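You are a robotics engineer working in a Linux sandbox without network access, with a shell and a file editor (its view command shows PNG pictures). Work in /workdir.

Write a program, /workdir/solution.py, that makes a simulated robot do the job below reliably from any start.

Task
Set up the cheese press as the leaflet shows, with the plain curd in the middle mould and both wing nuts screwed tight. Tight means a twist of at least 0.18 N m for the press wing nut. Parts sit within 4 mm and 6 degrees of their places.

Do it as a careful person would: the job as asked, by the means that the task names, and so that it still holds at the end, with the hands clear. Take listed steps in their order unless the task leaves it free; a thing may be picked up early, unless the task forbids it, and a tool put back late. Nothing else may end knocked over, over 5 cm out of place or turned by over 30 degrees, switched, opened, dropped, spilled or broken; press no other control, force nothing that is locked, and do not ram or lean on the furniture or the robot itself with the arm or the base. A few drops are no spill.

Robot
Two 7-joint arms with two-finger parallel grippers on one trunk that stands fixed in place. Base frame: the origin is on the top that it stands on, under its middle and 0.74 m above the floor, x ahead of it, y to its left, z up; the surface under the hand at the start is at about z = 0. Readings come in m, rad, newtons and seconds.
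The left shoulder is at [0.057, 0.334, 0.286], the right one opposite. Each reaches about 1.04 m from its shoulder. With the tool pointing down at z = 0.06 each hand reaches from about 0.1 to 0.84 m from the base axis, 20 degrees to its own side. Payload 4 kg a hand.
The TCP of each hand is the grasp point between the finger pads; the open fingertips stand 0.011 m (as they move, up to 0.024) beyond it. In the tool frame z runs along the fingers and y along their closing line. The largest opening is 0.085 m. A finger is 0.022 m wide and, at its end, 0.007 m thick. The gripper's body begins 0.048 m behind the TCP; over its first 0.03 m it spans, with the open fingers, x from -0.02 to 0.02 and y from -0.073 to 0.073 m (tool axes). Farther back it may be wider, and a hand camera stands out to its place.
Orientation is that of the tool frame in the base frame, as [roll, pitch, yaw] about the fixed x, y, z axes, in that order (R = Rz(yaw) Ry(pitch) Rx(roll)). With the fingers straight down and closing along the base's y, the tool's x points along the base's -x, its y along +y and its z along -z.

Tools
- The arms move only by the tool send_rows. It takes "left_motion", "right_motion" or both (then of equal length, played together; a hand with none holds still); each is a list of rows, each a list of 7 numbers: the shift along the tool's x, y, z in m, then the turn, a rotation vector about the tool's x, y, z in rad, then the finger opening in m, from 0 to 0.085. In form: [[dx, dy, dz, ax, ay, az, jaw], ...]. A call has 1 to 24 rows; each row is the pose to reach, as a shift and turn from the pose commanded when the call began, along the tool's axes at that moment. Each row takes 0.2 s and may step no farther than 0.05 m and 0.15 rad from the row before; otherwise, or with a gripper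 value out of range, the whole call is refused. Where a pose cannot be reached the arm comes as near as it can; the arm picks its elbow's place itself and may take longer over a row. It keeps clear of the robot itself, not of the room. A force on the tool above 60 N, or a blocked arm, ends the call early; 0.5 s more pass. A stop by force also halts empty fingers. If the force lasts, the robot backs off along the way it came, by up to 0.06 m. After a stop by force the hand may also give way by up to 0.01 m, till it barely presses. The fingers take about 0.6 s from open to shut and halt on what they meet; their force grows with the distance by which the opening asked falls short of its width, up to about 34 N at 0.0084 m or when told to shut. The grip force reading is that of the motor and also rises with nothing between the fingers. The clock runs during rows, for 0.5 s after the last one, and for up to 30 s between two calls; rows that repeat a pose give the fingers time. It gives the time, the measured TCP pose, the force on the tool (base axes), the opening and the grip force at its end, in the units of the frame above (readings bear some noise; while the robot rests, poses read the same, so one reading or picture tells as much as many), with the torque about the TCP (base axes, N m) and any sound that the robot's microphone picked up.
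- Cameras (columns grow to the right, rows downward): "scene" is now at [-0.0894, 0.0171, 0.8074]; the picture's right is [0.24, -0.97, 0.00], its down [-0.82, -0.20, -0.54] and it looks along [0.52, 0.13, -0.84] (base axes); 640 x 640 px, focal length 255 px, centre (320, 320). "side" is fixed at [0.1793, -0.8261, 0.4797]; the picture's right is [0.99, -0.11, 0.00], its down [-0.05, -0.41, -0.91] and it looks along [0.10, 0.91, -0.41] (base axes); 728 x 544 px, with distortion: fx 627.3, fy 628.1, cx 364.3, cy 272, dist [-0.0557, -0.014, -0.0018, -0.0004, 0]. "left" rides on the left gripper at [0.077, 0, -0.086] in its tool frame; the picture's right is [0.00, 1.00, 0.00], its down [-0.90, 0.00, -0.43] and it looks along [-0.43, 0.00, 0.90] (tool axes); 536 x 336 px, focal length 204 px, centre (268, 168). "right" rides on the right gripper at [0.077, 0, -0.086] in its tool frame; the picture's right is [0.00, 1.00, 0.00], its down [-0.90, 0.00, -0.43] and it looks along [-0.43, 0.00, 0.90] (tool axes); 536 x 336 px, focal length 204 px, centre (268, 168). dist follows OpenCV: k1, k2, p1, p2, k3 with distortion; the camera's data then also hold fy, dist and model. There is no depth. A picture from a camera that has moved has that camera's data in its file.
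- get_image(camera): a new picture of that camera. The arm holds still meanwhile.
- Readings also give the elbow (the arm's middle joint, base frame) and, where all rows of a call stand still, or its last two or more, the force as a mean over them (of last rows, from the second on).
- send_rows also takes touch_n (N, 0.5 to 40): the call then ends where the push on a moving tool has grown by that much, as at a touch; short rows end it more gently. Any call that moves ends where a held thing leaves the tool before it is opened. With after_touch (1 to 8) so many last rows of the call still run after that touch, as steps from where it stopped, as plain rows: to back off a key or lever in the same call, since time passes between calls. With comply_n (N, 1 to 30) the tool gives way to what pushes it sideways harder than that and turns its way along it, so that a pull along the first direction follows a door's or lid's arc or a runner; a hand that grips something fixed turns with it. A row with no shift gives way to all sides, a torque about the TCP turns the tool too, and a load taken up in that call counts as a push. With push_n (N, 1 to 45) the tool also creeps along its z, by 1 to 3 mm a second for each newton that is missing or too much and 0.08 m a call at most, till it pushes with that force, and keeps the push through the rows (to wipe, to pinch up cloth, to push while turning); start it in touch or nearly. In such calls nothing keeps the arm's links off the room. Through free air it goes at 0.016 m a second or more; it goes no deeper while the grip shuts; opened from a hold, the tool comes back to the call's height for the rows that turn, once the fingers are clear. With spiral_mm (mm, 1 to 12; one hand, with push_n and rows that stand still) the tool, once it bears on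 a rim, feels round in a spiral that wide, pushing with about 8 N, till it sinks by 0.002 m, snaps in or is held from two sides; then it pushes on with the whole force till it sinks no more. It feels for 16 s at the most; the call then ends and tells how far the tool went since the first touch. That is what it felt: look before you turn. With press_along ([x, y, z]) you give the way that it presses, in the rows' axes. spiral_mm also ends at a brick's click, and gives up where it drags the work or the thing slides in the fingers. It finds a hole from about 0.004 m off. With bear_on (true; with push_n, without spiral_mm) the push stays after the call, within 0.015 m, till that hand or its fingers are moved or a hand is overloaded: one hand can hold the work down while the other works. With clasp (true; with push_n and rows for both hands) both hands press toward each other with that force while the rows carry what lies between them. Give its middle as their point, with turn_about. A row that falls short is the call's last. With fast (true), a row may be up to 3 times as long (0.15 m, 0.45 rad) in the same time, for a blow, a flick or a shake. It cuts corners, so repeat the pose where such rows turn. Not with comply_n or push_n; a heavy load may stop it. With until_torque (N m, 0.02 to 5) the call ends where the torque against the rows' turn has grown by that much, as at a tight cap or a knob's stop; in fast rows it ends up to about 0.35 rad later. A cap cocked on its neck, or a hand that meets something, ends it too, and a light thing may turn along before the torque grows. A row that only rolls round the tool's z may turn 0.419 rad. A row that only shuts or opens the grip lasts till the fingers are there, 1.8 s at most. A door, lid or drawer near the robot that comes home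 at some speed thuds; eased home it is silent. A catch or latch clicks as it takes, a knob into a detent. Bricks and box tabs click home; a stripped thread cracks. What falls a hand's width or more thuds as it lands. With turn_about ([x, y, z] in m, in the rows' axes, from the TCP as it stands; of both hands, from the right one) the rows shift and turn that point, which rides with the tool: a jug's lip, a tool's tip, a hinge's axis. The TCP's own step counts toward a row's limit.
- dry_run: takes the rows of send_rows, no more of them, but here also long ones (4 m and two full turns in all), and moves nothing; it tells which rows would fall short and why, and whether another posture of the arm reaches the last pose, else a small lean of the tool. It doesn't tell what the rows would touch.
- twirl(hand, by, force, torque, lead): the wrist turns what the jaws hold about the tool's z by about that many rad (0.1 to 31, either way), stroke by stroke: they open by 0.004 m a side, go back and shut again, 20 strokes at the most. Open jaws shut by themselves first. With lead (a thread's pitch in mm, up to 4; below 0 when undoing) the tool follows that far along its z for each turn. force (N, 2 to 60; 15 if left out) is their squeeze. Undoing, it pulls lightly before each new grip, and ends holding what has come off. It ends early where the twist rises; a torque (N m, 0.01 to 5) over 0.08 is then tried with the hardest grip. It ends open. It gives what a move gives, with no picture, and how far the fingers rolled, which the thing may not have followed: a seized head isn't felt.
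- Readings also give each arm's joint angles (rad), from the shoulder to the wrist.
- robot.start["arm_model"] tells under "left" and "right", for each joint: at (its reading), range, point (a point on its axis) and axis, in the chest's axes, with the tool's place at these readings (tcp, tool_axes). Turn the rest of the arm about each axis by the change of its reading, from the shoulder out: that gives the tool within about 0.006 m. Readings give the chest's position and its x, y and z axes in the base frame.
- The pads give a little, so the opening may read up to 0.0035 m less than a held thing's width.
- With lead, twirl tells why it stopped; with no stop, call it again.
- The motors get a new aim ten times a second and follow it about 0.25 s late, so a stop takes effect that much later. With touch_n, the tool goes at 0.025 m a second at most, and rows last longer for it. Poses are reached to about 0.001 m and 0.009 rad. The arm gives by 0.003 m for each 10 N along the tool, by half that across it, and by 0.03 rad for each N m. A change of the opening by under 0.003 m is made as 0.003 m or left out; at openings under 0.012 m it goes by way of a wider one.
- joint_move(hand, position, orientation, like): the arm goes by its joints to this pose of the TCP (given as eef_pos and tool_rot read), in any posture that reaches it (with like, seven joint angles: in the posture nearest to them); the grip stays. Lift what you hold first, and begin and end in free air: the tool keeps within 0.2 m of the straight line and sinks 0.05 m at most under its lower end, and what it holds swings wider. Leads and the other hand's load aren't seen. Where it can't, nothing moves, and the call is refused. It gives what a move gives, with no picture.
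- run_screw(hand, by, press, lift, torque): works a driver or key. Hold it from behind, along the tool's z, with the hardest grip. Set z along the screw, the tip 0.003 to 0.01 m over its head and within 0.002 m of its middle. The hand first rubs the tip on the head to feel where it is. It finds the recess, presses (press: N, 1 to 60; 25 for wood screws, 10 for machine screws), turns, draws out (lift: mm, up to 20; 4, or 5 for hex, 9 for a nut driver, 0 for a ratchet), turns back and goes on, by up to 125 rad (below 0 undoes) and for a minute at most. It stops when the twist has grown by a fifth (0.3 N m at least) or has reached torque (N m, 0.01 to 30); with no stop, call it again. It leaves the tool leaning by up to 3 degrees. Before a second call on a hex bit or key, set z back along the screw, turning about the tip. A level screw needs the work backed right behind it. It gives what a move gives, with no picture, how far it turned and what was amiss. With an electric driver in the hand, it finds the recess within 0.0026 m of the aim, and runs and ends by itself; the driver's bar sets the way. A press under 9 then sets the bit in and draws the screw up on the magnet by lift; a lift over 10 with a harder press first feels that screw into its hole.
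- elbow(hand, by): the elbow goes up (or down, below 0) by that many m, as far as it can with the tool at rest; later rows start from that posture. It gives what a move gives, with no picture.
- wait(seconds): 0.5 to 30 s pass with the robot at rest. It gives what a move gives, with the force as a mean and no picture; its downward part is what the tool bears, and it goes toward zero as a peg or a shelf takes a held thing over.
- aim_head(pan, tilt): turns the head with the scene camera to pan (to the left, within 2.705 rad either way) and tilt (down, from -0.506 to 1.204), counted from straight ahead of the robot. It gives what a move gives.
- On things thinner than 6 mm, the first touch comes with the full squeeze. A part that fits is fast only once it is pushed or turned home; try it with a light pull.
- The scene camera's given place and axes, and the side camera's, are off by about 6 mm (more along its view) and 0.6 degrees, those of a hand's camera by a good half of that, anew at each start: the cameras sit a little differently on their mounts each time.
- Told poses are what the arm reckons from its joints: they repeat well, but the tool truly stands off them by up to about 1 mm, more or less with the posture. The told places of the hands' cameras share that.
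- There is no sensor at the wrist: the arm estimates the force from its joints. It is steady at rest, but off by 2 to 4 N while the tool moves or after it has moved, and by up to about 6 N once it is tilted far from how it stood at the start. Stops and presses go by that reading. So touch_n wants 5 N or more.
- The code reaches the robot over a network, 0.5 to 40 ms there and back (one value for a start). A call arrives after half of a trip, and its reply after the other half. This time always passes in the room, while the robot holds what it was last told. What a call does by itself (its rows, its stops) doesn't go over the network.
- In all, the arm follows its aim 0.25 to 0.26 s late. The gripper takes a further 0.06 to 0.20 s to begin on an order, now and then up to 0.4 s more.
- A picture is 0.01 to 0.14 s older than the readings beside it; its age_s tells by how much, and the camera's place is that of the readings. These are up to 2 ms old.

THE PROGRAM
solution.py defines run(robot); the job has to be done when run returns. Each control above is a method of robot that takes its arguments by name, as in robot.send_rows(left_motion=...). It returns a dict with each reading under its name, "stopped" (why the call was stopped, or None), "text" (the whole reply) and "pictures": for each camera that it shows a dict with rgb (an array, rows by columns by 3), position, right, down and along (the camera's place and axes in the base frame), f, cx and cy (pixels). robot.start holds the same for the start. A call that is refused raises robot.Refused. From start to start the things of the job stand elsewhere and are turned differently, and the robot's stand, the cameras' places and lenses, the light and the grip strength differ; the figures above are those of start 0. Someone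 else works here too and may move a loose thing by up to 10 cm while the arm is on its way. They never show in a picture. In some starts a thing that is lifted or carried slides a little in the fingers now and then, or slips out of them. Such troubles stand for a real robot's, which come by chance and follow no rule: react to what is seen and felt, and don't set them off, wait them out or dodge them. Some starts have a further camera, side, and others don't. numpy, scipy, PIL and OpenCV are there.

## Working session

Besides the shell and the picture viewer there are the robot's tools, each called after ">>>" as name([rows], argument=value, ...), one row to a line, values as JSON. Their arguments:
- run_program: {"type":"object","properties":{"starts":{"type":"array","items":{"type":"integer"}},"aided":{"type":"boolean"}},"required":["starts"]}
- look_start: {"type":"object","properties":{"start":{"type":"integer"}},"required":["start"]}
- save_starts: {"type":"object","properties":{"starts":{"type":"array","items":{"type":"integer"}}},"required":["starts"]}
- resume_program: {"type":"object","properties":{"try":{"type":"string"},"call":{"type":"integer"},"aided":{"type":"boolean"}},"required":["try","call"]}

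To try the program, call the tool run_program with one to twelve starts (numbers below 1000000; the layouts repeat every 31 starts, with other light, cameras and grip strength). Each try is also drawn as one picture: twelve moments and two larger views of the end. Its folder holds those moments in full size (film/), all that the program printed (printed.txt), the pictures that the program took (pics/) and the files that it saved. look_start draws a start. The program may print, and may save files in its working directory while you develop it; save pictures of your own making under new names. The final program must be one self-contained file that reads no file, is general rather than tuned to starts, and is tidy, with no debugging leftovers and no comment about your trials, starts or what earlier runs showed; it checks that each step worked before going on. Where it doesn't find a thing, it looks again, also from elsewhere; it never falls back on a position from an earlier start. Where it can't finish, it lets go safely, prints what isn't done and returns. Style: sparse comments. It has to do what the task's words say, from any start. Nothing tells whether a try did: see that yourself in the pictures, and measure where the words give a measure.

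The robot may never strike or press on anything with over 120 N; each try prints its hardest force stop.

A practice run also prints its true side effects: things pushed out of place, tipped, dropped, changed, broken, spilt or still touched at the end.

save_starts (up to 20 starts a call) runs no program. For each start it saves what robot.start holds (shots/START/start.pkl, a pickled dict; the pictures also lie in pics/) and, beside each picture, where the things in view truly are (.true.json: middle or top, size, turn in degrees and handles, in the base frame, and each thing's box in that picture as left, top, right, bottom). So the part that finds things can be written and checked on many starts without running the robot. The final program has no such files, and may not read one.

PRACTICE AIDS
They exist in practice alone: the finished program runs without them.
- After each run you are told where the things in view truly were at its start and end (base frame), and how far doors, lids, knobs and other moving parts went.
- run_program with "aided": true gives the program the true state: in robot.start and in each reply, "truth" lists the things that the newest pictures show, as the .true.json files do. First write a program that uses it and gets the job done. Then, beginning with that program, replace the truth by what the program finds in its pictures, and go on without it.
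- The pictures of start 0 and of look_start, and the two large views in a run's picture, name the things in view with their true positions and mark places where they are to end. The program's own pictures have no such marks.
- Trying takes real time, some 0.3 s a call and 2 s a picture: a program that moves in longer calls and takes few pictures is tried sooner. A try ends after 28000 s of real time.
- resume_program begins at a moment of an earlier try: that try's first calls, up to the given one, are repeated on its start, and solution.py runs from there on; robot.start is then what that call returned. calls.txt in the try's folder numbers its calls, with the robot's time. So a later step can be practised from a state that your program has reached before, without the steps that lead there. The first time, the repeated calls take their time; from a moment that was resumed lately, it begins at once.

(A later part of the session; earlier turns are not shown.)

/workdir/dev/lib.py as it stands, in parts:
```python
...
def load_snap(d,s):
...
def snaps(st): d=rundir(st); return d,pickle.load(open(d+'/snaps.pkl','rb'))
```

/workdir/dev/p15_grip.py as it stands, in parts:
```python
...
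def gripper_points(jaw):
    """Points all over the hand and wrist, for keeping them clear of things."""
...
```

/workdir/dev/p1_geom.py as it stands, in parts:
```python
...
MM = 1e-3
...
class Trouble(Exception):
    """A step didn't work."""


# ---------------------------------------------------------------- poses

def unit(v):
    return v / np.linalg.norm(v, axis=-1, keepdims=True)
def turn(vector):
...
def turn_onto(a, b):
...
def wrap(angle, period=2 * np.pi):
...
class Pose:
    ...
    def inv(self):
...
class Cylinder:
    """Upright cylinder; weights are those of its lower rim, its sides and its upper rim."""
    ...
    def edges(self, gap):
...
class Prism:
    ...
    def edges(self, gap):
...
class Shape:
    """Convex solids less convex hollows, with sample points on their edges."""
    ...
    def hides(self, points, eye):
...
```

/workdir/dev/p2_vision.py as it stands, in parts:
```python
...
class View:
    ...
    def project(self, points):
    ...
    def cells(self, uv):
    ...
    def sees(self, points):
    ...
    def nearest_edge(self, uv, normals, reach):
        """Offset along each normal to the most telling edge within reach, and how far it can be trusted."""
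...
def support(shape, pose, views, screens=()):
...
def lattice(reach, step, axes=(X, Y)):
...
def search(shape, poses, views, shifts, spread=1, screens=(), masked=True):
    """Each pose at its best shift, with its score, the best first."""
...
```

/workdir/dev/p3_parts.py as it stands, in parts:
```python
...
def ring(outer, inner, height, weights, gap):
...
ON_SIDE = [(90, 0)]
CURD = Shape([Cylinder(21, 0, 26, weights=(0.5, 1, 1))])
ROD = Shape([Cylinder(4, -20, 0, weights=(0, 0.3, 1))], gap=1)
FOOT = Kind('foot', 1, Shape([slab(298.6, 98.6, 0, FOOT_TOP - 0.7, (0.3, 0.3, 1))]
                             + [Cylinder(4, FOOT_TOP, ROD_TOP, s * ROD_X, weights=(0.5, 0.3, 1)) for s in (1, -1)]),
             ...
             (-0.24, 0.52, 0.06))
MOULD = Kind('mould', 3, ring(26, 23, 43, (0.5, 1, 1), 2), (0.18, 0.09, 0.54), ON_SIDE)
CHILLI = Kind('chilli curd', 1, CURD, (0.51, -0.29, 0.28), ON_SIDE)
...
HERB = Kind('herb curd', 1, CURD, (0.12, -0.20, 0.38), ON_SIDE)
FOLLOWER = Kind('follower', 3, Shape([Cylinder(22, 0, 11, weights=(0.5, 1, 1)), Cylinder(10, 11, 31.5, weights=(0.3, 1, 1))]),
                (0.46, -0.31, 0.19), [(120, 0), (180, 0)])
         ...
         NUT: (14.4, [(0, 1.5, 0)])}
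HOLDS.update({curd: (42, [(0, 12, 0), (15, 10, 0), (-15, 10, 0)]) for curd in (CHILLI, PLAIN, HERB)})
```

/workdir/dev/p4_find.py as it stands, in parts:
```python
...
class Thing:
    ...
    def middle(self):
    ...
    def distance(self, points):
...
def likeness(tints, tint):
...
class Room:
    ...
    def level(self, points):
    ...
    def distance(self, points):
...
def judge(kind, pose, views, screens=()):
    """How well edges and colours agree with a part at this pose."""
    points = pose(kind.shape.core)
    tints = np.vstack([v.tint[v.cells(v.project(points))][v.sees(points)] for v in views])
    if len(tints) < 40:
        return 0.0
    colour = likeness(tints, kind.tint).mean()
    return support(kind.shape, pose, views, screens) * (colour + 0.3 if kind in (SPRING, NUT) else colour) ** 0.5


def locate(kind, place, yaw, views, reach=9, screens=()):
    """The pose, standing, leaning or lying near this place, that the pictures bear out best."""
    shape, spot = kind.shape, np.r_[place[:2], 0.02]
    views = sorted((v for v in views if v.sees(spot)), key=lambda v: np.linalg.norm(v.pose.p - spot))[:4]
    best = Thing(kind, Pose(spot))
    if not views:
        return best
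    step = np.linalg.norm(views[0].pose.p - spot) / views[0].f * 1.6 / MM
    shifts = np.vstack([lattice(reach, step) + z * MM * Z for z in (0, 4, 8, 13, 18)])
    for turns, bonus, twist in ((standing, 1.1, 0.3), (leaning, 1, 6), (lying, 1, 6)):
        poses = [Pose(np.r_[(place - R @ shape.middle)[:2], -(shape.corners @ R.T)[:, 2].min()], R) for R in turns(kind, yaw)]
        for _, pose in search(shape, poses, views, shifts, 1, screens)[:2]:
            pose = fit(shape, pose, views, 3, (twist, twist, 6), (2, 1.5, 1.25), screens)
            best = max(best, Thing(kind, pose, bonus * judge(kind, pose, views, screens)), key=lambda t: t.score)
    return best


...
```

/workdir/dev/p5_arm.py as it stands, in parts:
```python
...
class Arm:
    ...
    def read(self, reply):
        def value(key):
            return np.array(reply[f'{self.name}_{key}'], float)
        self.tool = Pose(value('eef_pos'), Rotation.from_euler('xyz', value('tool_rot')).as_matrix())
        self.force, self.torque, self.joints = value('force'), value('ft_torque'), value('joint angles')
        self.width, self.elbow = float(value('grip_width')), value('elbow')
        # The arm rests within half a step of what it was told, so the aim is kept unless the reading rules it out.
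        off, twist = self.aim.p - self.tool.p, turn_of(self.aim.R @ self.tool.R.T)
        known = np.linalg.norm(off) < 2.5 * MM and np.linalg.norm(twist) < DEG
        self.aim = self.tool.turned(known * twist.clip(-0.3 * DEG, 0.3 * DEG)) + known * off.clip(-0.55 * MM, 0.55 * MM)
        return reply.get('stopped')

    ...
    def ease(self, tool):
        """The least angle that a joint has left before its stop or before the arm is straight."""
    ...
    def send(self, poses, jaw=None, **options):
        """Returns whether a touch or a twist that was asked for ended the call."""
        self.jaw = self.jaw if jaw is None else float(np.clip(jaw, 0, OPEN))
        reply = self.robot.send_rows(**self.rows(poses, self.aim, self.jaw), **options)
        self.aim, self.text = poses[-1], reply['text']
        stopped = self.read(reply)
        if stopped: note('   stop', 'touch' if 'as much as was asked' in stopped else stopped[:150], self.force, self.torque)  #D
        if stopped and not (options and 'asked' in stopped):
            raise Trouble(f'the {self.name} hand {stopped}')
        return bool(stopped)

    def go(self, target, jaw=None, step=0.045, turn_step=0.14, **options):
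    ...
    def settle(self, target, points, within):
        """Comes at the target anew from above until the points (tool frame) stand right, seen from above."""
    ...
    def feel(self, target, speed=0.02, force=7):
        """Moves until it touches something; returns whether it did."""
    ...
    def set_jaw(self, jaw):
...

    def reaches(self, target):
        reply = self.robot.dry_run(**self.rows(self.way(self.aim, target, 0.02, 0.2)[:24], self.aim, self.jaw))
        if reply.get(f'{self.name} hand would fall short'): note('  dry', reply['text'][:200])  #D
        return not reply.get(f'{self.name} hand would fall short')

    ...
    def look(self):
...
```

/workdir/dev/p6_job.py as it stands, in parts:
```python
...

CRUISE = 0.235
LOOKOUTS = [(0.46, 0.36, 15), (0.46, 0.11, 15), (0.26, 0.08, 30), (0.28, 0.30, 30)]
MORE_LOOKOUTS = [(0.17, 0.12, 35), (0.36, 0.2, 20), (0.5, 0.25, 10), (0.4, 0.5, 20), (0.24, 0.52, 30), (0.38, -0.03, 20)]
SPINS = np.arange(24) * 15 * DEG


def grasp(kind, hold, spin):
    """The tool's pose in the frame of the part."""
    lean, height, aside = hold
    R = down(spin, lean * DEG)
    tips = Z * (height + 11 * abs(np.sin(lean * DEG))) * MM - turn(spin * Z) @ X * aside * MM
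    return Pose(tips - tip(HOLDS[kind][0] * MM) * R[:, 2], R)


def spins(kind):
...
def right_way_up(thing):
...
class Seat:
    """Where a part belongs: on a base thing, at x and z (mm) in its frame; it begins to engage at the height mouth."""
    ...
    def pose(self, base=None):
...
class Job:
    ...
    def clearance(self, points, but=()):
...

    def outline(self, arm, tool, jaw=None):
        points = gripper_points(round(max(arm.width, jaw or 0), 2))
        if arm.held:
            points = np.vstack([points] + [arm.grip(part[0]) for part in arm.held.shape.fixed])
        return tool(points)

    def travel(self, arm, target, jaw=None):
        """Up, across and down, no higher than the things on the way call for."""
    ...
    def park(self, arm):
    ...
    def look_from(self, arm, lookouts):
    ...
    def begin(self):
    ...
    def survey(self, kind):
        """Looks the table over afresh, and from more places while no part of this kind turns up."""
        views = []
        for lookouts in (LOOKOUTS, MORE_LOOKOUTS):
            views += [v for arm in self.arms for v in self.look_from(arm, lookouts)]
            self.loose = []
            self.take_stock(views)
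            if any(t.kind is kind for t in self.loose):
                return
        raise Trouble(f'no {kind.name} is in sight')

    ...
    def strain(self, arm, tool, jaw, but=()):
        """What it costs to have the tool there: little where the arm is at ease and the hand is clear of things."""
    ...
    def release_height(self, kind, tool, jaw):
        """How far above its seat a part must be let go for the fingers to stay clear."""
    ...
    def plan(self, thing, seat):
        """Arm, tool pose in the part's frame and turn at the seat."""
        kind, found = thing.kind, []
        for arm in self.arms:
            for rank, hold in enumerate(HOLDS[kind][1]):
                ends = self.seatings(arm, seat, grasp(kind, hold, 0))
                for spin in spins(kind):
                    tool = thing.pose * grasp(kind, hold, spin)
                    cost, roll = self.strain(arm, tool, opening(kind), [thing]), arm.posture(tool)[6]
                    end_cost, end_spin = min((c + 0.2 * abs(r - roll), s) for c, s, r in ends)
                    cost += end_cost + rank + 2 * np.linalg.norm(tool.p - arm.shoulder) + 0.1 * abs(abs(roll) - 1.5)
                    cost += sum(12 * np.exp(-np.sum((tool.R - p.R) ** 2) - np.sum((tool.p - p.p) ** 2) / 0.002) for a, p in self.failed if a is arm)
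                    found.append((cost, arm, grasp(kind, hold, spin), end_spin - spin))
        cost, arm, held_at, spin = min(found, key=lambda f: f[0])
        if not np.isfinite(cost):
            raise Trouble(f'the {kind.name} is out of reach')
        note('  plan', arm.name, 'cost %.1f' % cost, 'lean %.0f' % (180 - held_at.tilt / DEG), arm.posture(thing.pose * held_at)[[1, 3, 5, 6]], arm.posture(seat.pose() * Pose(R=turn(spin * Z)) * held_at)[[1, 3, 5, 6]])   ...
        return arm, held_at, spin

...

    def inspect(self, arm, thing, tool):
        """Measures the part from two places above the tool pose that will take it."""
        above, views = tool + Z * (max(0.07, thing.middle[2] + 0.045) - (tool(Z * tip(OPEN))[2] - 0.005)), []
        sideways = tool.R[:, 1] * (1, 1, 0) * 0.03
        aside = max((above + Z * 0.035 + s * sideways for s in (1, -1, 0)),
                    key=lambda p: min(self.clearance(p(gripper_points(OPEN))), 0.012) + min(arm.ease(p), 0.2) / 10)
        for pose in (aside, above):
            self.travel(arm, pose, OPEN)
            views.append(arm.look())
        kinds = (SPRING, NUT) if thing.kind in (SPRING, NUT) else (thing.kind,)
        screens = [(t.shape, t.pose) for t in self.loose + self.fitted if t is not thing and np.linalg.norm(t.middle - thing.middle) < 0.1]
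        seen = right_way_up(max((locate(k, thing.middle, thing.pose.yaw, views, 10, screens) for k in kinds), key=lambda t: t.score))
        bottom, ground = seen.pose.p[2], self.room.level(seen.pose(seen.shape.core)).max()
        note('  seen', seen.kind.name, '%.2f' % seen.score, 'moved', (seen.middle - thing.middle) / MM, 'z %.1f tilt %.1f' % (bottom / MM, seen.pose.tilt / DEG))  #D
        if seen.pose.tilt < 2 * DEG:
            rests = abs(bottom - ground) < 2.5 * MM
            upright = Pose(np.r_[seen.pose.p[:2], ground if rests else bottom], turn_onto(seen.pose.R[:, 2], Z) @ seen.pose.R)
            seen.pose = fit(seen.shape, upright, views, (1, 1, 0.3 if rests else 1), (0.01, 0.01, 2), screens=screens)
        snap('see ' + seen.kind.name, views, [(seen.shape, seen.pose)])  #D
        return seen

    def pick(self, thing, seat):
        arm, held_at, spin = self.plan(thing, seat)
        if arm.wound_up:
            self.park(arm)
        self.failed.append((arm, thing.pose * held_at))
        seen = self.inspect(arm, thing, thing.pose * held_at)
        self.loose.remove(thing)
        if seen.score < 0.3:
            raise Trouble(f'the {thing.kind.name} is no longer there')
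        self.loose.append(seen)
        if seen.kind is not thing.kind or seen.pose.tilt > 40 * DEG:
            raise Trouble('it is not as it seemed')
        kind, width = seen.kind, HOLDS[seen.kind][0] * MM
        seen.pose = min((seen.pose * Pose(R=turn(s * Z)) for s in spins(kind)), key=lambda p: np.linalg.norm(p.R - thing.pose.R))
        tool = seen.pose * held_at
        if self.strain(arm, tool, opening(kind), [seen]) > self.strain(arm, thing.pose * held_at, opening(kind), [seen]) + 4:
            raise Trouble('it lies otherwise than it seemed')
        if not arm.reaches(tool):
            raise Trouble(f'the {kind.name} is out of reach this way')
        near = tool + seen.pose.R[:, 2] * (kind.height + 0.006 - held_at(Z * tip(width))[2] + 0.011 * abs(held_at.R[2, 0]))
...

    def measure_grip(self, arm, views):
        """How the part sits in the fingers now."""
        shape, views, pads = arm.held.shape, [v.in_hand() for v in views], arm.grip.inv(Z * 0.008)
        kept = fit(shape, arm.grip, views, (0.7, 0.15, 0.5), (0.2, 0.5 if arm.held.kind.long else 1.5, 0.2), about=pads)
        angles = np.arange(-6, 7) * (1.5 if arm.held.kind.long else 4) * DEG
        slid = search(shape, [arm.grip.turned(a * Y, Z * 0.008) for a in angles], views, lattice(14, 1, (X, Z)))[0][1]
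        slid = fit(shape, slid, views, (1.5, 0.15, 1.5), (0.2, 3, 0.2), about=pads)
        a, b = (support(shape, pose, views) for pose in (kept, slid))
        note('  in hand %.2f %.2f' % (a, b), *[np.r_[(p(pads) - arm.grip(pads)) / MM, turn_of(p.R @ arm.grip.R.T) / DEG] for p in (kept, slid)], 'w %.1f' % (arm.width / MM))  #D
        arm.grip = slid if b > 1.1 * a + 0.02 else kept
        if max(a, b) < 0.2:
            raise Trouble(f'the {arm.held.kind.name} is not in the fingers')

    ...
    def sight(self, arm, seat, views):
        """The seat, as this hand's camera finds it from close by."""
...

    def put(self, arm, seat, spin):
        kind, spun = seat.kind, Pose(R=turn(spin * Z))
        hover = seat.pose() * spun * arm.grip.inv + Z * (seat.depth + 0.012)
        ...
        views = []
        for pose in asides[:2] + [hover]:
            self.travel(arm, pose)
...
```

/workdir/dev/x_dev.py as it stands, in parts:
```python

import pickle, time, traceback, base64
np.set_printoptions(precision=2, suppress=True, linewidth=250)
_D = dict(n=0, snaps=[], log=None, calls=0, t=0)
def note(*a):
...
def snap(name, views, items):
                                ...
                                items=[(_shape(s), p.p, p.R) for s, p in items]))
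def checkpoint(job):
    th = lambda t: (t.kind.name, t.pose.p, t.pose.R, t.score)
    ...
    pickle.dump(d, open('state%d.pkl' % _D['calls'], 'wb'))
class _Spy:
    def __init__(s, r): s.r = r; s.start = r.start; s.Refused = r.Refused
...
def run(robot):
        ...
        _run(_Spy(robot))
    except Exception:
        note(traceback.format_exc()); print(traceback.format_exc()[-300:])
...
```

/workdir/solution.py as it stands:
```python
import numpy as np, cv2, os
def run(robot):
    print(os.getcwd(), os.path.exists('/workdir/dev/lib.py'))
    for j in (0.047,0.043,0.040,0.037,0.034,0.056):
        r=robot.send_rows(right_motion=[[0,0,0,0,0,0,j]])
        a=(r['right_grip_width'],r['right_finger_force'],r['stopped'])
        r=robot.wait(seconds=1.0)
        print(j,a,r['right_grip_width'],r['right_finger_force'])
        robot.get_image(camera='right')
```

View /workdir/pics/a.png

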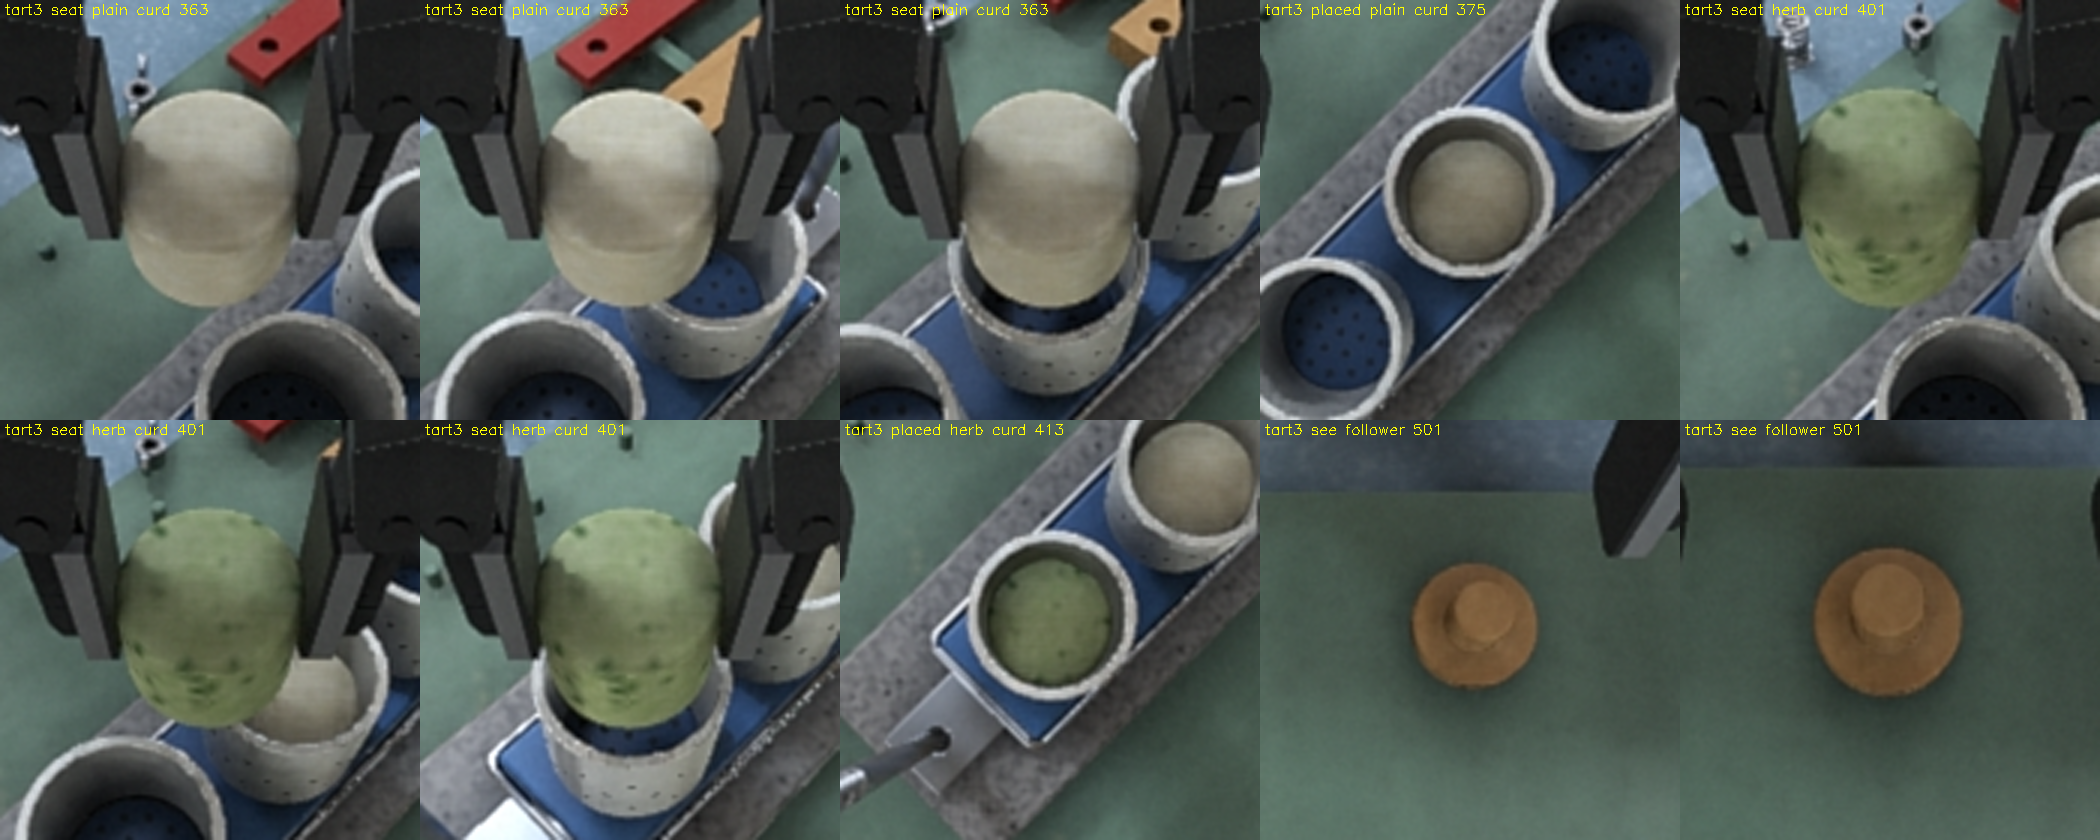

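```bash
cd /workdir && cat > dev/dims.py <<'E'
from dev.lib import *
import re
M={'curd':(lambda d:Shape([Cylinder(d[0],d[1],d[2],weights=(.5,1,1))]),[21,0,26]),
 'follower':(lambda d:Shape([Cylinder(d[0],0,d[1],weights=(.5,1,1)),Cylinder(d[2],d[1],d[3],weights=(.3,1,1))]),[22,11,10,31.5]),
 'mould':(lambda d:Shape([Cylinder(d[0],d[3],d[2],weights=(.5,1,1))],[Cylinder(d[1],-1,d[2],weights=(0,0,1))]),[26,23,43,0]),
 'spring':(lambda d:ring(d[0],d[1],d[2],(.5,1,1),1),[8.5,5.2,24]),
 'washer':(lambda d:ring(d[0],d[1],d[2],(.3,.3,1),1),[12,4.45,4])}
def groups(runs,pat):
    G={}
    for r in runs:
        d,S=snaps(r)
        for s in S:
            if re.search(pat,s['name']): G.setdefault((r,s['call']),[]).append(load_snap(d,s))
    return G
name=sys.argv[1]; mk,d0=M[name]; d0=np.array(d0,float)
G=groups(sys.argv[2].split(','),'see .*'+name)
data=[]
for k,g in G.items():
    sh,p=g[0][1][0]; V=[v for v,_ in g]
    z=min((0,0.008,0.015),key=lambda z:abs(z-p.p[2]))
    if p.tilt<3*DEG and support(sh,p,V)>0.6: data.append((V,Pose(np.r_[p.p[:2],z])))
print(len(data))
def cost(d):
    sh=mk(d); c=0;n=0
    for V,p in data:
        p=fit(sh,p,V,(1,1,0.001),0.001,(2,1.5))
        for v in V:
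            _,uv,nn,w=v.edges(sh,v.pose.inv*p); o,t=v.nearest_edge(uv,nn,2); c+=np.sum(w*t*np.exp(-o**2/0.5)); n+=w.sum()
    return -c/n
d=d0.copy(); b=cost(d); print(d,b)
for step in (0.6,0.3,0.3,0.15):
    for i in range(len(d)):
        for s in (1,-1):
            while True:
                e=d.copy(); e[i]+=s*step; c=cost(e)
                if c<b-1e-4: d,b=e,c
                else: break
print(d,b)
E
(./py dev/dims.py curd 015_start3 & ./py dev/dims.py follower 015_start3 & ./py dev/dims.py mould 015_start3 & wait); ls runs | tail -20; nproc
```

```text
2
[22.  11.  10.  31.5] -0.6779431931770424
[21.85 11.3   9.7  31.2 ] -0.7294480325838957
3
[21.  0. 26.] -0.6541797156991672
[21.    2.85 24.5 ] -0.7933628004907236
3
[26. 23. 43.  0.] -0.8401520447895205
[26.  22.7 43.3  0.3] -0.8763880975871774
005_start24
005_start28
005_start31
005_start36
005_start43
005_start69
007_start17
007_start2
007_start25
008_start0
009_start0
010_start0
011_start2
011_start3
012_start2
012_start3
013_start3
014_start3
015_start3
016_start3
2
```

```bash
cd /workdir && python - <<'E'
import re
def sub(f,a,b):
    s=open(f).read(); assert s.count(a)==1,(f,a,s.count(a)); open(f,'w').write(s.replace(a,b))
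sub('dev/p3_parts.py',"CURD = Shape([Cylinder(21, 0, 26, weights=(0.5, 1, 1))])\nROD = Shape([Cylinder(4, -20, 0, weights=(0, 0.3, 1))], gap=1)\n",
 "CURD = Shape([Cylinder(21, 2.5, 24.4, weights=(0.5, 1, 1)), Cylinder(2, 0, 26, weights=(0, 0, 0))])\n")
sub('dev/p3_parts.py',"Cylinder(22, 0, 11, weights=(0.5, 1, 1)), Cylinder(10, 11, 31.5,","Cylinder(21.85, 0, 11.2, weights=(0.5, 1, 1)), Cylinder(9.75, 11.2, 31.3,")
sub('dev/p3_parts.py',"ring(26, 23, 43,","ring(26, 22.75, 43.1,")
sub('dev/p3_parts.py',"[(0, 12, 0), (15, 10, 0), (-15, 10, 0)]","[(0, 13, 0), (15, 11, 0), (-15, 11, 0)]")
sub('dev/p4_find.py',"""    points = pose(kind.shape.core)
    tints = np.vstack([v.tint[v.cells(v.project(points))][v.sees(points)] for v in views])
    if len(tints) < 40:
        return 0.0
    colour = likeness(tints, kind.tint).mean()
""","""    tints = []
    for view in views:
        points = pose(kind.shape.core)
        for other, where in screens:
            points = points[~other.hides(where.inv(points), where.inv(view.pose.p))]
        tints += list(view.tint[view.cells(view.project(points))][view.sees(points)])
    if len(tints) < 25:
        return 0.0
    colour = likeness(np.array(tints), kind.tint).mean()
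""")
sub('dev/p1_geom.py','''    """A step didn't work."""
''','''    """A step didn't work."""


class Slip(Trouble):
    """The part is no longer in the fingers."""
''')
sub('dev/p5_arm.py',"self.width, self.elbow = float(value('grip_width')), value('elbow')","self.width, self.squeeze, self.elbow = float(value('grip_width')), float(value('finger_force')), value('elbow')")
sub('dev/p5_arm.py',"self.aim, self.text = poses[-1], reply['text']","self.aim = poses[-1]\n        self.text = reply['text']  #D")
sub('dev/p5_arm.py',"raise Trouble(f'the {self.name} hand {stopped}')","raise (Slip if 'left the tool' in stopped else Trouble)(stopped)")
E
cat > dev/fol.py <<'E'
from dev.lib import *
d,S=snaps('015_start3')
g=[load_snap(d,s) for s in S if s['name']=='see follower' and s['call']==501]
V=[v for v,_ in g]; p=g[0][1][0][1]
t=locate(FOLLOWER,p(FOLLOWER.shape.middle),0,V,10); print(t.score,t.pose.p,t.pose.tilt)
q=Pose(np.r_[p.p[:2],0.008]); q=fit(FOLLOWER.shape,q,V,3,0.3); print(q.p,judge(FOLLOWER,q,V))
for z in (0,4,8,13,18): print(z,search(FOLLOWER.shape,[Pose(np.r_[p.p[:2],z*MM])],V,lattice(10,1.2))[0][0])
print([ (v.pose.p) for v in V])
E
./py dev/fol.py
```

```text
0.7393586339144158 [ 0.35 -0.37  0.01] 0.0032371433842135026
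[ 0.35 -0.37  0.01] 0.672492873205286
0 0.8135975176037537
4 0.8263781348770473
8 0.8311837631579521
13 0.8238204376135113
18 0.805981405563865
[array([ 0.38, -0.33,  0.23]), array([ 0.35, -0.33,  0.2 ])]
```

```bash
cd /workdir && python - <<'E'
s=open('dev/p6_job.py').read()
def sub(a,b):
    global s
    assert s.count(a)==1,(a,s.count(a)); s=s.replace(a,b)
sub("SPINS = np.arange(24) * 15 * DEG\n","""SPINS = np.arange(24) * 15 * DEG

# The leaflet's steps: the part, the number of the earlier part that carries it (0 is the foot), and in that one's frame
# the place along it, the height of the seat and the height at which the two begin to engage (mm).
STEPS = ([(PAN, 0, 0, FOOT_TOP, ROD_TOP), (PLATE, 1, 0, 4, 11)]
         + [(MOULD, 2, x, 12, 16) for x in (BOSS_X, 0, -BOSS_X)]
         + [(CHILLI, 3, 0, 4, 43), (PLAIN, 4, 0, 4, 43), (HERB, 5, 0, 4, 43)]
         + [(FOLLOWER, mould, 0, 30, 43) for mould in (3, 4, 5)]
         + [(kind, 0, x, z, ROD_TOP) for kind, z in ((WOOD_BAR, 101.5), (SPRING, 115.5), (RED_BAR, 139.5), (WASHER, 147.5), (NUT, 151.5))
            for x in ((0,) if kind.long else (ROD_X, -ROD_X))])
""")
sub("""            views += [v for arm in self.arms for v in self.look_from(arm, lookouts)]
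            self.loose = []
""","""            views += [v for arm in self.arms for v in self.look_from(arm, lookouts)]
            self.loose = [t for t in self.loose if judge(t.kind, t.pose, nearest(views, t.middle), self.screens(t)) > 0.25]
""")
sub("""    def outline(self, arm""","""    def screens(self, thing):
        return [(t.shape, t.pose) for t in self.loose + self.fitted
                if t is not thing and t.distance(thing.pose(thing.shape.corners)) < 0.029]

    def outline(self, arm""")
a=s.index("    def inspect(self"); b=s.index("    def measure_grip")
s=s[:a]+'''    def inspect(self, arm, thing, tool):
        """Measures the part from two places above the tool pose that will take it."""
        above, views = tool + Z * (max(0.07, thing.middle[2] + 0.045) - (tool(Z * tip(OPEN))[2] - 0.005)), []
        sideways = tool.R[:, 1] * (1, 1, 0) * 0.055
        aside = max((above + Z * 0.03 + s * sideways for s in (1, -1, 0.5, -0.5, 0)),
                    key=lambda p: min(self.clearance(p(gripper_points(OPEN))), 0.012) + min(arm.ease(p), 0.2) / 10)
        for pose in (aside, above):
            self.travel(arm, pose, OPEN)
            views.append(arm.look())
        kinds, screens = (SPRING, NUT) if thing.kind in (SPRING, NUT) else (thing.kind,), self.screens(thing)
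        seen = right_way_up(max((locate(k, thing.middle, thing.pose.yaw, views, 10, screens, thing.pose.tilt) for k in kinds), key=lambda t: t.score))
        bottom, ground = seen.pose.p[2], self.room.level(seen.pose(seen.shape.core)).max()
        note('  seen', seen.kind.name, '%.2f' % seen.score, 'moved', (seen.middle - thing.middle) / MM, 'z %.1f tilt %.1f' % (bottom / MM, seen.pose.tilt / DEG))  #D
        if seen.pose.tilt < 2 * DEG:
            rests = abs(bottom - ground) < 2.5 * MM
            upright = Pose(np.r_[seen.pose.p[:2], ground if rests else bottom], turn_onto(seen.pose.R[:, 2], Z) @ seen.pose.R)
            seen.pose = fit(seen.shape, upright, views, (1, 1, 0.3 if rests else 1), (0.01, 0.01, 2), screens=screens)
        snap('see ' + seen.kind.name, views, [(seen.shape, seen.pose)])  #D
        seen.pose = min((seen.pose * Pose(R=turn(s * Z)) for s in spins(seen.kind)), key=lambda p: np.linalg.norm(p.R - thing.pose.R))
        self.loose[self.loose.index(thing)] = seen
        self.check_there(seen, views[-1])
        return seen

    def check_there(self, thing, view):
        score = judge(thing.kind, thing.pose, [view], self.screens(thing))
        note('  there %.2f' % score)  #D
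        if score < (0.22 if thing.kind in (SPRING, NUT) else 0.33):
            self.loose.remove(thing)
            raise Trouble(f'the {thing.kind.name} is no longer there')

    def take(self, arm, thing, held_at, width):
        kind, tool = thing.kind, thing.pose * held_at
        up, jaw = thing.pose.R[:, 2] if thing.pose.tilt < FALLEN else Z, opening(width)
        if not arm.reaches(tool):
            raise Trouble(f'the {kind.name} is out of reach this way')
        near = tool + up * ((thing.pose(thing.shape.corners) @ up).max() + 0.006 - (tool(pad(jaw, 1).corners) @ up).min())
        arm.go(near + Z * max(0, arm.aim.p[2] - near.p[2] - 0.01), jaw)
        blocked = arm.feel(near)
        self.check_there(thing, arm.look())
        if blocked or arm.feel(tool, 0.015):
            note('  touched short', (arm.tool.p - tool.p) / MM)  #D
            if np.linalg.norm(arm.tool.p - tool.p) > 2.5 * MM:
                raise Trouble(f'the fingers met something beside the {kind.name}')
            arm.go(arm.tool + Z * 1.5 * MM)
        soft = kind.shape is CURD
        arm.grasp(width - (5.7 if soft else 4 if kind is MOULD else 9) * MM)
        note('  grip %.1f' % (arm.width / MM), (arm.tool.p - tool.p) / MM, 'F', arm.squeeze)  #D
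        if abs(arm.width - width + (4.5 if soft else 1.2) * MM) > 2.7 * MM or arm.squeeze < (1.5 if soft else 8):
            raise Trouble(f'the fingers missed the {kind.name}')
        arm.held, arm.grip = thing, held_at.inv + ((arm.tool.inv * thing.pose)(held_at.p) * (1, 0, 1))
        self.failed.pop()
        arm.go(arm.aim + up * 0.035, step=0.015)

    def pick(self, thing, seat):
        arm, held_at, spin = self.plan(thing, seat)
        if arm.wound_up:
            self.park(arm)
        self.failed.append((arm, thing.pose * held_at))
        seen, width = self.inspect(arm, thing, thing.pose * held_at), HOLDS[thing.kind][0] * MM
        before, now = (self.strain(arm, t.pose * held_at, opening(width), [seen]) for t in (thing, seen))
        if seen.kind is not thing.kind or seen.pose.tilt > FALLEN or now > before + 4:
            raise Trouble(f'the {thing.kind.name} lies otherwise than it seemed')
        self.take(arm, seen, held_at, width)
        return arm, spin

'''+s[b:]
a=s.index("    def put(self")
s=s[:a]+'''    def line_up(self, arm, seat, spun):
        """Looks at the seat and the held part from beside and over it; returns the part's goal."""
        kind = seat.kind
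        hover = seat.pose() * spun * arm.grip.inv + Z * (seat.depth + 0.012)
        away = unit(-hover.R[:, 0] * (1, 1, 0)) * (0.055 if kind.long else min(0.045, kind.shape.size[1] + 0.004))
        asides = [hover + turn(a * DEG * Z) @ away + Z * 0.01 for a in ((80, -80) if kind.long else (30, -30, 70, -70, 100, -100))]
        asides = [p for p in asides if arm.ease(p) > 0 and self.clearance(self.outline(arm, p), [arm.held]) > 0.006]
        views = []
        for pose in asides[:2] + [hover]:
            self.travel(arm, pose)
            views.append(arm.look())
        self.measure_grip(arm, views)
        return self.sight(arm, seat, views) * spun

    def put(self, arm, seat, spin):
        kind = seat.kind
        for attempt in range(4):
            goal = self.line_up(arm, seat, Pose(R=turn(spin * Z)))
            tool = goal * arm.grip.inv
            marks = arm.grip(np.array([[s * ROD_X * MM * kind.long, 0, 0] for s in (1, -1)]))
            release = self.release_height(kind, tool, arm.width + 0.008)
            arm.settle(tool + Z * (seat.depth + 0.003), marks, 0.35 * MM)
            if kind is NUT: checkpoint(self, goal); raise SystemExit  #D
            touched = arm.feel(tool + Z * max(release, seat.depth - 0.007), 0.006, 6)
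            note('  enter', touched, (arm.tool.p - tool.p) / MM, 'depth %.1f release %.1f' % (seat.depth / MM, release / MM), arm.force, arm.torque)  #D
            snap('enter ' + kind.name, [arm.look()], [(kind.shape, arm.tool * arm.grip)])  #D
            if not touched or arm.tool.p[2] - tool.p[2] < seat.depth - 0.002:
                break
            arm.go(tool + Z * (seat.depth + 0.012))
        else:
            raise Trouble(f'the {kind.name} does not go in')
        if not touched:
            arm.feel(tool + Z * max(release, 0.004), 0.025, 10)
            arm.feel(tool + Z * (release or -0.003), 0.008, 6)
        note('  down', (arm.tool.p - tool.p) / MM, arm.force, arm.torque)  #D
        self.let_go(arm)
        return goal

    def let_go(self, arm):
        arm.held = None
        arm.set_jaw(arm.width + 0.011)

    def confirm(self, arm, thing, goal, depth):
        arm.go(arm.aim + Z * (depth * thing.kind.long + 0.045))
        arm.set_jaw(OPEN)
        views = [arm.look()]
        screens = [(t.shape, t.pose) for t in self.fitted]
        pose = fit(thing.shape, goal, views, (1.5, 1.5, 0.5), (0.1, 0.1, 0.7), screens=screens)
        free = fit(thing.shape, goal, views, 3, 3, screens=screens)  #D
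        note('  placed', (pose.p - goal.p) / MM, 'yaw %.2f' % (wrap(pose.yaw - goal.yaw) / DEG), 'support %.2f judge %.2f' % (support(thing.shape, pose, views, screens), judge(thing.kind, pose, views, screens)), 'free', (free.p - goal.p) / MM, '%.1f' % (free.tilt / DEG))  #D
        snap('placed ' + thing.kind.name, views, [(thing.shape, pose)])  #D
        thing.pose = Pose(np.r_[pose.p[:2], goal.p[2]], turn(self.foot.pose.yaw * Z + wrap(pose.yaw - self.foot.pose.yaw, np.pi) * Z * thing.kind.long))
        self.loose.remove(thing)
        self.fitted.append(thing)
        checkpoint(self)  #D

    def recover(self):
        """Puts back what a hand still holds, and takes the hand off it."""
        for arm in self.arms:
            if arm.held and arm.squeeze < 1:
                self.loose.remove(arm.held)
                arm.held = None
            if arm.held:
                tool = arm.held.pose * arm.grip.inv
                arm.go(arm.tool + Z * 0.01)
                self.travel(arm, tool + Z * 0.03)
                arm.feel(tool + Z * -0.003, 0.015)
                self.let_go(arm)
            elif arm.tool.p[2] < CRUISE:
                arm.set_jaw(min(OPEN, arm.width + 0.008))
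            if arm.tool.p[2] < CRUISE:
                arm.go(arm.tool + Z * 0.05)

    def install(self, seat):
        note('==', seat.kind.name, seat.offset / MM)  #D
        for attempt in range(6):
            try:
                if not any(t.kind is seat.kind for t in self.loose):
                    self.survey(seat.kind)
                thing = min((t for t in self.loose if t.kind is seat.kind), key=lambda t: (t.pose.tilt > FALLEN, np.linalg.norm(t.middle - seat.pose().p)))
                arm, spin = self.pick(thing, seat)
                thing = arm.held
                self.confirm(arm, thing, self.put(arm, seat, spin), seat.depth)
                return
            except Trouble as trouble:
                note('  TROUBLE', trouble, [(a.width, a.squeeze) for a in self.arms])  #D
                self.recover()
        raise Trouble(f'the {seat.kind.name} is not in place')

    def assemble(self):
        for kind, base, *place in STEPS[len(self.fitted) - 1:]:
            self.install(Seat(kind, self.fitted[base], *place))


def opening(width):
    return min(OPEN, width + 0.014)


def run(robot):
    job = Job(robot)
    try:
        if not restore(job):  #D
         job.begin()
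        job.assemble()
    except Trouble as trouble:
        print('Not finished:', trouble)
'''
s=s.replace("opening(kind)","opening(HOLDS[kind][0] * MM)")
s=s.replace("CRUISE = 0.235\n","CRUISE = 0.235\nFALLEN = 40 * DEG\n")
s=s.replace("arm.grip = slid if b > 1.1 * a + 0.02 else kept","arm.grip = slid if b > (1.3 if shape is CURD else 1.1) * a + 0.02 else kept")
open('dev/p6_job.py','w').write(s)

s=open('dev/p5_arm.py').read()
sub("""    def reaches(self""","""    def grasp(self, jaw):
        try:
            self.set_jaw(jaw)
        except Slip:
            self.set_jaw(jaw)

    def reaches(self""")
open('dev/p5_arm.py','w').write(s)

s=open('dev/p4_find.py').read()
sub("""def locate(kind, place, yaw, views, reach=9, screens=()):""","""def nearest(views, spot):
    return sorted((v for v in views if v.sees(spot)), key=lambda v: np.linalg.norm(v.pose.p - spot))[:4]


def locate(kind, place, yaw, views, reach=9, screens=(), tilt=0.0):""")
sub("""    views = sorted((v for v in views if v.sees(spot)), key=lambda v: np.linalg.norm(v.pose.p - spot))[:4]
    best = Thing(kind, Pose(spot))
""","""    views, best = nearest(views, spot), Thing(kind, Pose(spot))
""")
sub("""            best = max(best, Thing(kind, pose, bonus * judge(kind, pose, views, screens)), key=lambda t: t.score)""",
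"""            expected = 1 if kind.two_way or abs(pose.tilt - tilt) < 1 else 0.9
            best = max(best, Thing(kind, pose, bonus * expected * judge(kind, pose, views, screens)), key=lambda t: t.score)""")
open('dev/p4_find.py','w').write(s)

s=open('dev/x_dev.py').read()
a=s.index("def checkpoint"); b=s.index("class _Spy")
s=s[:a]+'''def checkpoint(job, goal=None):
    th = lambda t: (t.kind.name, t.pose.p, t.pose.R, t.score)
    pp = lambda p: None if p is None else (p.p, p.R)
    room = {k: v for k, v in job.room.__dict__.items() if k in ('back', 'off_cloth', 'open')}
    room['off_cloth'] = room['off_cloth'].astype(np.float16)
    bodies = dict(board=job.room.board.__dict__, leaflet=job.room.leaflet.__dict__, stands=[b.__dict__ for b in job.room.stands])
    d = dict(loose=[th(t) for t in job.loose], fitted=[th(t) for t in job.fitted], room=room, bodies=bodies, goal=pp(goal),
             arms=[(pp(a.mount), a.white, a.jaw, job.loose.index(a.held) if a.held else None, pp(a.grip)) for a in job.arms])
    gzip.open('state%d.pkl' % _D['calls'], 'wb').write(pickle.dumps(d))
def _mk(cls, dd):
    b = object.__new__(cls); b.__dict__.update(dd); return b
def restore(job, path=None):
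    path = path or RESUME
    if not path: return False
    d = pickle.loads(gzip.open('/workdir/runs/' + path).read()); by = {k.name: k for k in KINDS}
    th = lambda t: Thing(by[t[0]], Pose(t[1], t[2]), t[3])
    job.loose, job.fitted = [th(t) for t in d['loose']], [th(t) for t in d['fitted']]
    job.foot = job.fitted[0]; job.room = _mk(Room, d['room']); job.room.off_cloth = job.room.off_cloth.astype(np.float32)
    job.room.board, job.room.leaflet = _mk(Prism, d['bodies']['board']), _mk(Prism, d['bodies']['leaflet'])
    job.room.stands = [_mk(Cylinder, b) for b in d['bodies']['stands']]
    for a, (m, w, jaw, held, grip) in zip(job.arms, d['arms']):
        a.mount, a.white, a.jaw, a.held, a.grip = Pose(*m), w, jaw, None if held is None else job.loose[held], grip and Pose(*grip)
    job.goal = d['goal'] and Pose(*d['goal'])
    _D['calls'] = int(path.split('state')[1].split('.')[0])
    return True
'''+s[b:]
s=s.replace("import pickle, time, traceback, base64","import pickle, time, traceback, gzip\nRESUME = None")
s=s.replace("    except Exception:","    except SystemExit: pass\n    except Exception:")
open('dev/x_dev.py','w').write(s)
E
cat > mk <<'E'
#!/bin/bash
# mk [extra files]; env R=run/stateN.pkl resumes
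cd /workdir; files=$(python -c "
import glob,os
print(' '.join(sorted(glob.glob('dev/p[0-9]*.py'),key=lambda f:float('0.'+os.path.basename(f)[1:].split('_')[0]))))")
cat $files "$@" > solution.py; [ -n "$R" ] && sed -i "s|^RESUME = None|RESUME = '$R'|" solution.py; python -m py_compile solution.py && wc -l solution.py
E
./mk dev/x_dev.py; python -m pyflakes solution.py 2>/dev/null | head
```

```text
1301 solution.py
```

>>> run_program(starts=[3,2,8,10])

```text
start 3: the program ran to its end; ended at 717 s after 590 calls; force stops 0; side effects: press bar is still touched; picture: runs/017_start3/film.png
truly, at the start (base frame, m): cheese press foot middle [0.38, 0.0, 0.088], turned -90.0 degrees; whey pan middle [0.495, 0.275, 0.014], turned -90.0 degrees; draining plate middle [0.405, 0.29, 0.016], turned -90.0 degrees; cheese mould middle [0.495, -0.21, 0.03], turned -90.0 degrees; chilli curd middle [0.404, -0.272, 0.021], turned 119.0 degrees; cheese follower middle [0.335, -0.21, 0.024], turned -90.0 degrees; cheese mould middle [0.495, -0.295, 0.03], turned -90.0 degrees; plain curd middle [0.423, -0.367, 0.021], turned -36.0 degrees; cheese follower middle [0.335, -0.295, 0.024], turned -90.0 degrees; cheese mould middle [0.495, -0.38, 0.03], turned -90.0 degrees; herb curd middle [0.415, -0.21, 0.021], turned -90.0 degrees; cheese follower middle [0.345, -0.375, 0.024], turned 175.0 degrees; wooden press bar middle [0.312, 0.27, 0.025], turned -90.0 degrees; red press bar middle [0.252, 0.27, 0.022], turned -90.0 degrees; press spring middle [0.151, -0.09, 0.012], turned -65.0 degrees; brass press washer middle [0.255, -0.196, 0.017], turned -90.0 degrees
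truly, at the end (base frame, m): cheese press foot middle [0.38, 0.0, 0.088], turned -90.0 degrees; whey pan middle [0.381, 0.0, 0.038], turned -90.0 degrees; draining plate middle [0.381, -0.002, 0.044], turned -90.0 degrees; cheese mould middle [0.382, 0.064, 0.07], turned -15.0 degrees; chilli curd middle [0.381, 0.065, 0.065], turned 134.0 degrees; cheese follower middle [0.382, 0.064, 0.094], turned -60.0 degrees; cheese mould middle [0.382, -0.002, 0.07], turned -45.0 degrees; plain curd middle [0.382, -0.001, 0.065], turned -15.0 degrees; cheese follower middle [0.382, -0.002, 0.094], turned -45.0 degrees; cheese mould middle [0.381, -0.068, 0.07], turned -45.0 degrees; herb curd middle [0.383, -0.069, 0.065], turned -90.0 degrees; cheese follower middle [0.381, -0.068, 0.094], turned -140.0 degrees; wooden press bar middle [0.314, 0.27, 0.067], turned -74.0 degrees; red press bar middle [0.252, 0.27, 0.022], turned -90.0 degrees; press spring middle [0.151, -0.09, 0.012], turned -65.0 degrees; brass press washer middle [0.255, -0.196, 0.017], turned -90.0 degrees
    r = getattr(s.r, k)(**kw); _D['calls'] += 1
           ~~~~~~~~~~~~^^
Refused: row 1 steps farther than a row can; nothing moved

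start 2: the program ran to its end; ended at 1151 s after 896 calls; force stops 0; side effects: none; picture: runs/017_start2/film.png
truly, at the start (base frame, m): cheese press foot middle [0.38, 0.0, 0.088], turned -90.0 degrees; whey pan middle [0.495, 0.275, 0.014], turned -90.0 degrees; draining plate middle [0.405, 0.29, 0.016], turned -90.0 degrees; cheese mould middle [0.495, -0.21, 0.03], turned -90.0 degrees; chilli curd middle [0.415, -0.295, 0.021], turned -90.0 degrees; cheese follower middle [0.484, -0.009, 0.024], turned -43.0 degrees; cheese mould middle [0.495, -0.295, 0.03], turned -90.0 degrees; plain curd middle [0.415, -0.38, 0.021], turned -90.0 degrees; cheese follower middle [0.335, -0.295, 0.024], turned -90.0 degrees; cheese mould middle [0.487, -0.427, 0.03], turned 77.0 degrees; herb curd middle [0.352, -0.221, 0.021], turned 88.0 degrees; cheese follower middle [0.322, -0.418, 0.024], turned 52.0 degrees; wooden press bar middle [0.312, 0.27, 0.025], turned -90.0 degrees; red press bar middle [0.252, 0.27, 0.022], turned -90.0 degrees; press spring middle [0.123, 0.028, 0.012], turned -29.0 degrees; brass press washer middle [0.255, -0.196, 0.017], turned -90.0 degrees
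truly, at the end (base frame, m): cheese press foot middle [0.38, 0.0, 0.088], turned -90.0 degrees; whey pan middle [0.38, 0.001, 0.038], turned -90.0 degrees; draining plate middle [0.382, 0.003, 0.044], turned -90.0 degrees; cheese mould middle [0.381, 0.069, 0.069], turned -30.0 degrees; chilli curd middle [0.381, 0.069, 0.065], turned -53.0 degrees; cheese follower middle [0.382, 0.069, 0.094], turned -29.0 degrees; cheese mould middle [0.381, 0.003, 0.069], turned -45.0 degrees; plain curd middle [0.381, 0.003, 0.065], turned -82.0 degrees; cheese follower middle [0.382, 0.003, 0.094], turned -45.0 degrees; cheese mould middle [0.382, -0.064, 0.069], turned 152.0 degrees; herb curd middle [0.382, -0.064, 0.065], turned 87.0 degrees; cheese follower middle [0.383, -0.064, 0.094], turned 112.0 degrees; wooden press bar middle [0.38, 0.0, 0.117], turned -90.0 degrees; red press bar middle [0.38, -0.001, 0.152], turned -90.0 degrees; press spring middle [0.379, -0.128, 0.136], turned -8.0 degrees; brass press washer middle [0.381, 0.128, 0.158], turned -60.0 degrees
Not finished: the washer is not in place

start 8: the program ran to its end; ended at 145 s after 82 calls; force stops 0; side effects: none; picture: runs/017_start8/film.png
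truly, at the start (base frame, m): cheese press foot middle [0.38, 0.0, 0.088], turned -90.0 degrees; whey pan middle [0.495, 0.275, 0.014], turned -90.0 degrees; draining plate middle [0.405, 0.29, 0.016], turned -90.0 degrees; cheese mould middle [0.495, -0.21, 0.03], turned -90.0 degrees; chilli curd middle [0.415, -0.295, 0.021], turned -90.0 degrees; cheese follower middle [0.335, -0.21, 0.024], turned -90.0 degrees; cheese mould middle [0.495, -0.295, 0.03], turned -90.0 degrees; plain curd middle [0.415, -0.38, 0.021], turned -90.0 degrees; cheese follower middle [0.328, -0.278, 0.024], turned -53.0 degrees; cheese mould middle [0.481, -0.365, 0.03], turned 179.0 degrees; herb curd middle [0.407, -0.221, 0.021], turned 46.0 degrees; cheese follower middle [0.072, -0.127, 0.016], turned 81.0 degrees; wooden press bar middle [0.312, 0.27, 0.025], turned -90.0 degrees; red press bar middle [0.252, 0.27, 0.022], turned -90.0 degrees; press spring middle [0.129, -0.012, 0.012], turned 111.0 degrees; brass press washer middle [0.255, -0.196, 0.017], turned -90.0 degrees
truly, at the end (base frame, m): cheese press foot middle [0.38, 0.0, 0.088], turned -90.0 degrees; whey pan middle [0.495, 0.275, 0.014], turned -90.0 degrees; draining plate middle [0.405, 0.29, 0.016], turned -90.0 degrees; cheese mould middle [0.495, -0.21, 0.03], turned -90.0 degrees; chilli curd middle [0.415, -0.295, 0.021], turned -90.0 degrees; cheese follower middle [0.335, -0.21, 0.024], turned -90.0 degrees; cheese mould middle [0.495, -0.295, 0.03], turned -90.0 degrees; plain curd middle [0.415, -0.38, 0.021], turned -90.0 degrees; cheese follower middle [0.328, -0.278, 0.024], turned -53.0 degrees; cheese mould middle [0.481, -0.365, 0.03], turned 179.0 degrees; herb curd middle [0.407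, -0.221, 0.021], turned 46.0 degrees; cheese follower middle [0.072, -0.127, 0.016], turned 81.0 degrees; wooden press bar middle [0.312, 0.27, 0.025], turned -90.0 degrees; red press bar middle [0.252, 0.27, 0.022], turned -90.0 degrees; press spring middle [0.129, -0.012, 0.012], turned 111.0 degrees; brass press washer middle [0.255, -0.196, 0.017], turned -90.0 degrees
Not finished: the whey pan is not in place

start 10: the program ran to its end; ended at 986 s after 816 calls; force stops 0; side effects: none; picture: runs/017_start10/film.png
truly, at the start (base frame, m): cheese press foot middle [0.38, 0.0, 0.088], turned -90.0 degrees; whey pan middle [0.491, 0.257, 0.014], turned -93.0 degrees; draining plate middle [0.405, 0.29, 0.016], turned -90.0 degrees; cheese mould middle [0.495, -0.21, 0.03], turned -90.0 degrees; chilli curd middle [0.416, -0.317, 0.021], turned -15.0 degrees; cheese follower middle [0.496, -0.123, 0.024], turned 158.0 degrees; cheese mould middle [0.495, -0.295, 0.03], turned -90.0 degrees; plain curd middle [0.415, -0.38, 0.021], turned -90.0 degrees; cheese follower middle [0.335, -0.295, 0.024], turned -90.0 degrees; cheese mould middle [0.496, -0.393, 0.03], turned -98.0 degrees; herb curd middle [0.341, -0.205, 0.021], turned 23.0 degrees; cheese follower middle [0.343, -0.399, 0.024], turned 11.0 degrees; wooden press bar middle [0.312, 0.27, 0.025], turned -90.0 degrees; red press bar middle [0.252, 0.27, 0.022], turned -90.0 degrees; press spring middle [0.14, -0.056, 0.012], turned 56.0 degrees; brass press washer middle [0.255, -0.196, 0.017], turned -90.0 degrees
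truly, at the end (base frame, m): cheese press foot middle [0.38, 0.0, 0.088], turned -90.0 degrees; whey pan middle [0.379, 0.0, 0.038], turned -90.0 degrees; draining plate middle [0.379, 0.001, 0.044], turned -90.0 degrees; cheese mould middle [0.38, 0.068, 0.069], turned -15.0 degrees; chilli curd middle [0.38, 0.069, 0.065], turned 8.0 degrees; cheese follower middle [0.38, 0.067, 0.094], turned -176.0 degrees; cheese mould middle [0.379, -0.065, 0.069], turned -59.0 degrees; plain curd middle [0.38, 0.002, 0.065], turned -52.0 degrees; cheese follower middle [0.378, 0.002, 0.094], turned -45.0 degrees; cheese mould middle [0.378, 0.002, 0.069], turned -49.0 degrees; herb curd middle [0.379, -0.065, 0.065], turned 16.0 degrees; cheese follower middle [0.379, -0.065, 0.094], turned 71.0 degrees; wooden press bar middle [0.379, 0.0, 0.117], turned -90.0 degrees; red press bar middle [0.38, 0.0, 0.152], turned -90.0 degrees; press spring middle [0.379, -0.128, 0.136], turned 28.0 degrees; brass press washer middle [0.381, 0.128, 0.167], turned -58.0 degrees
Not finished: the washer is not in place
```

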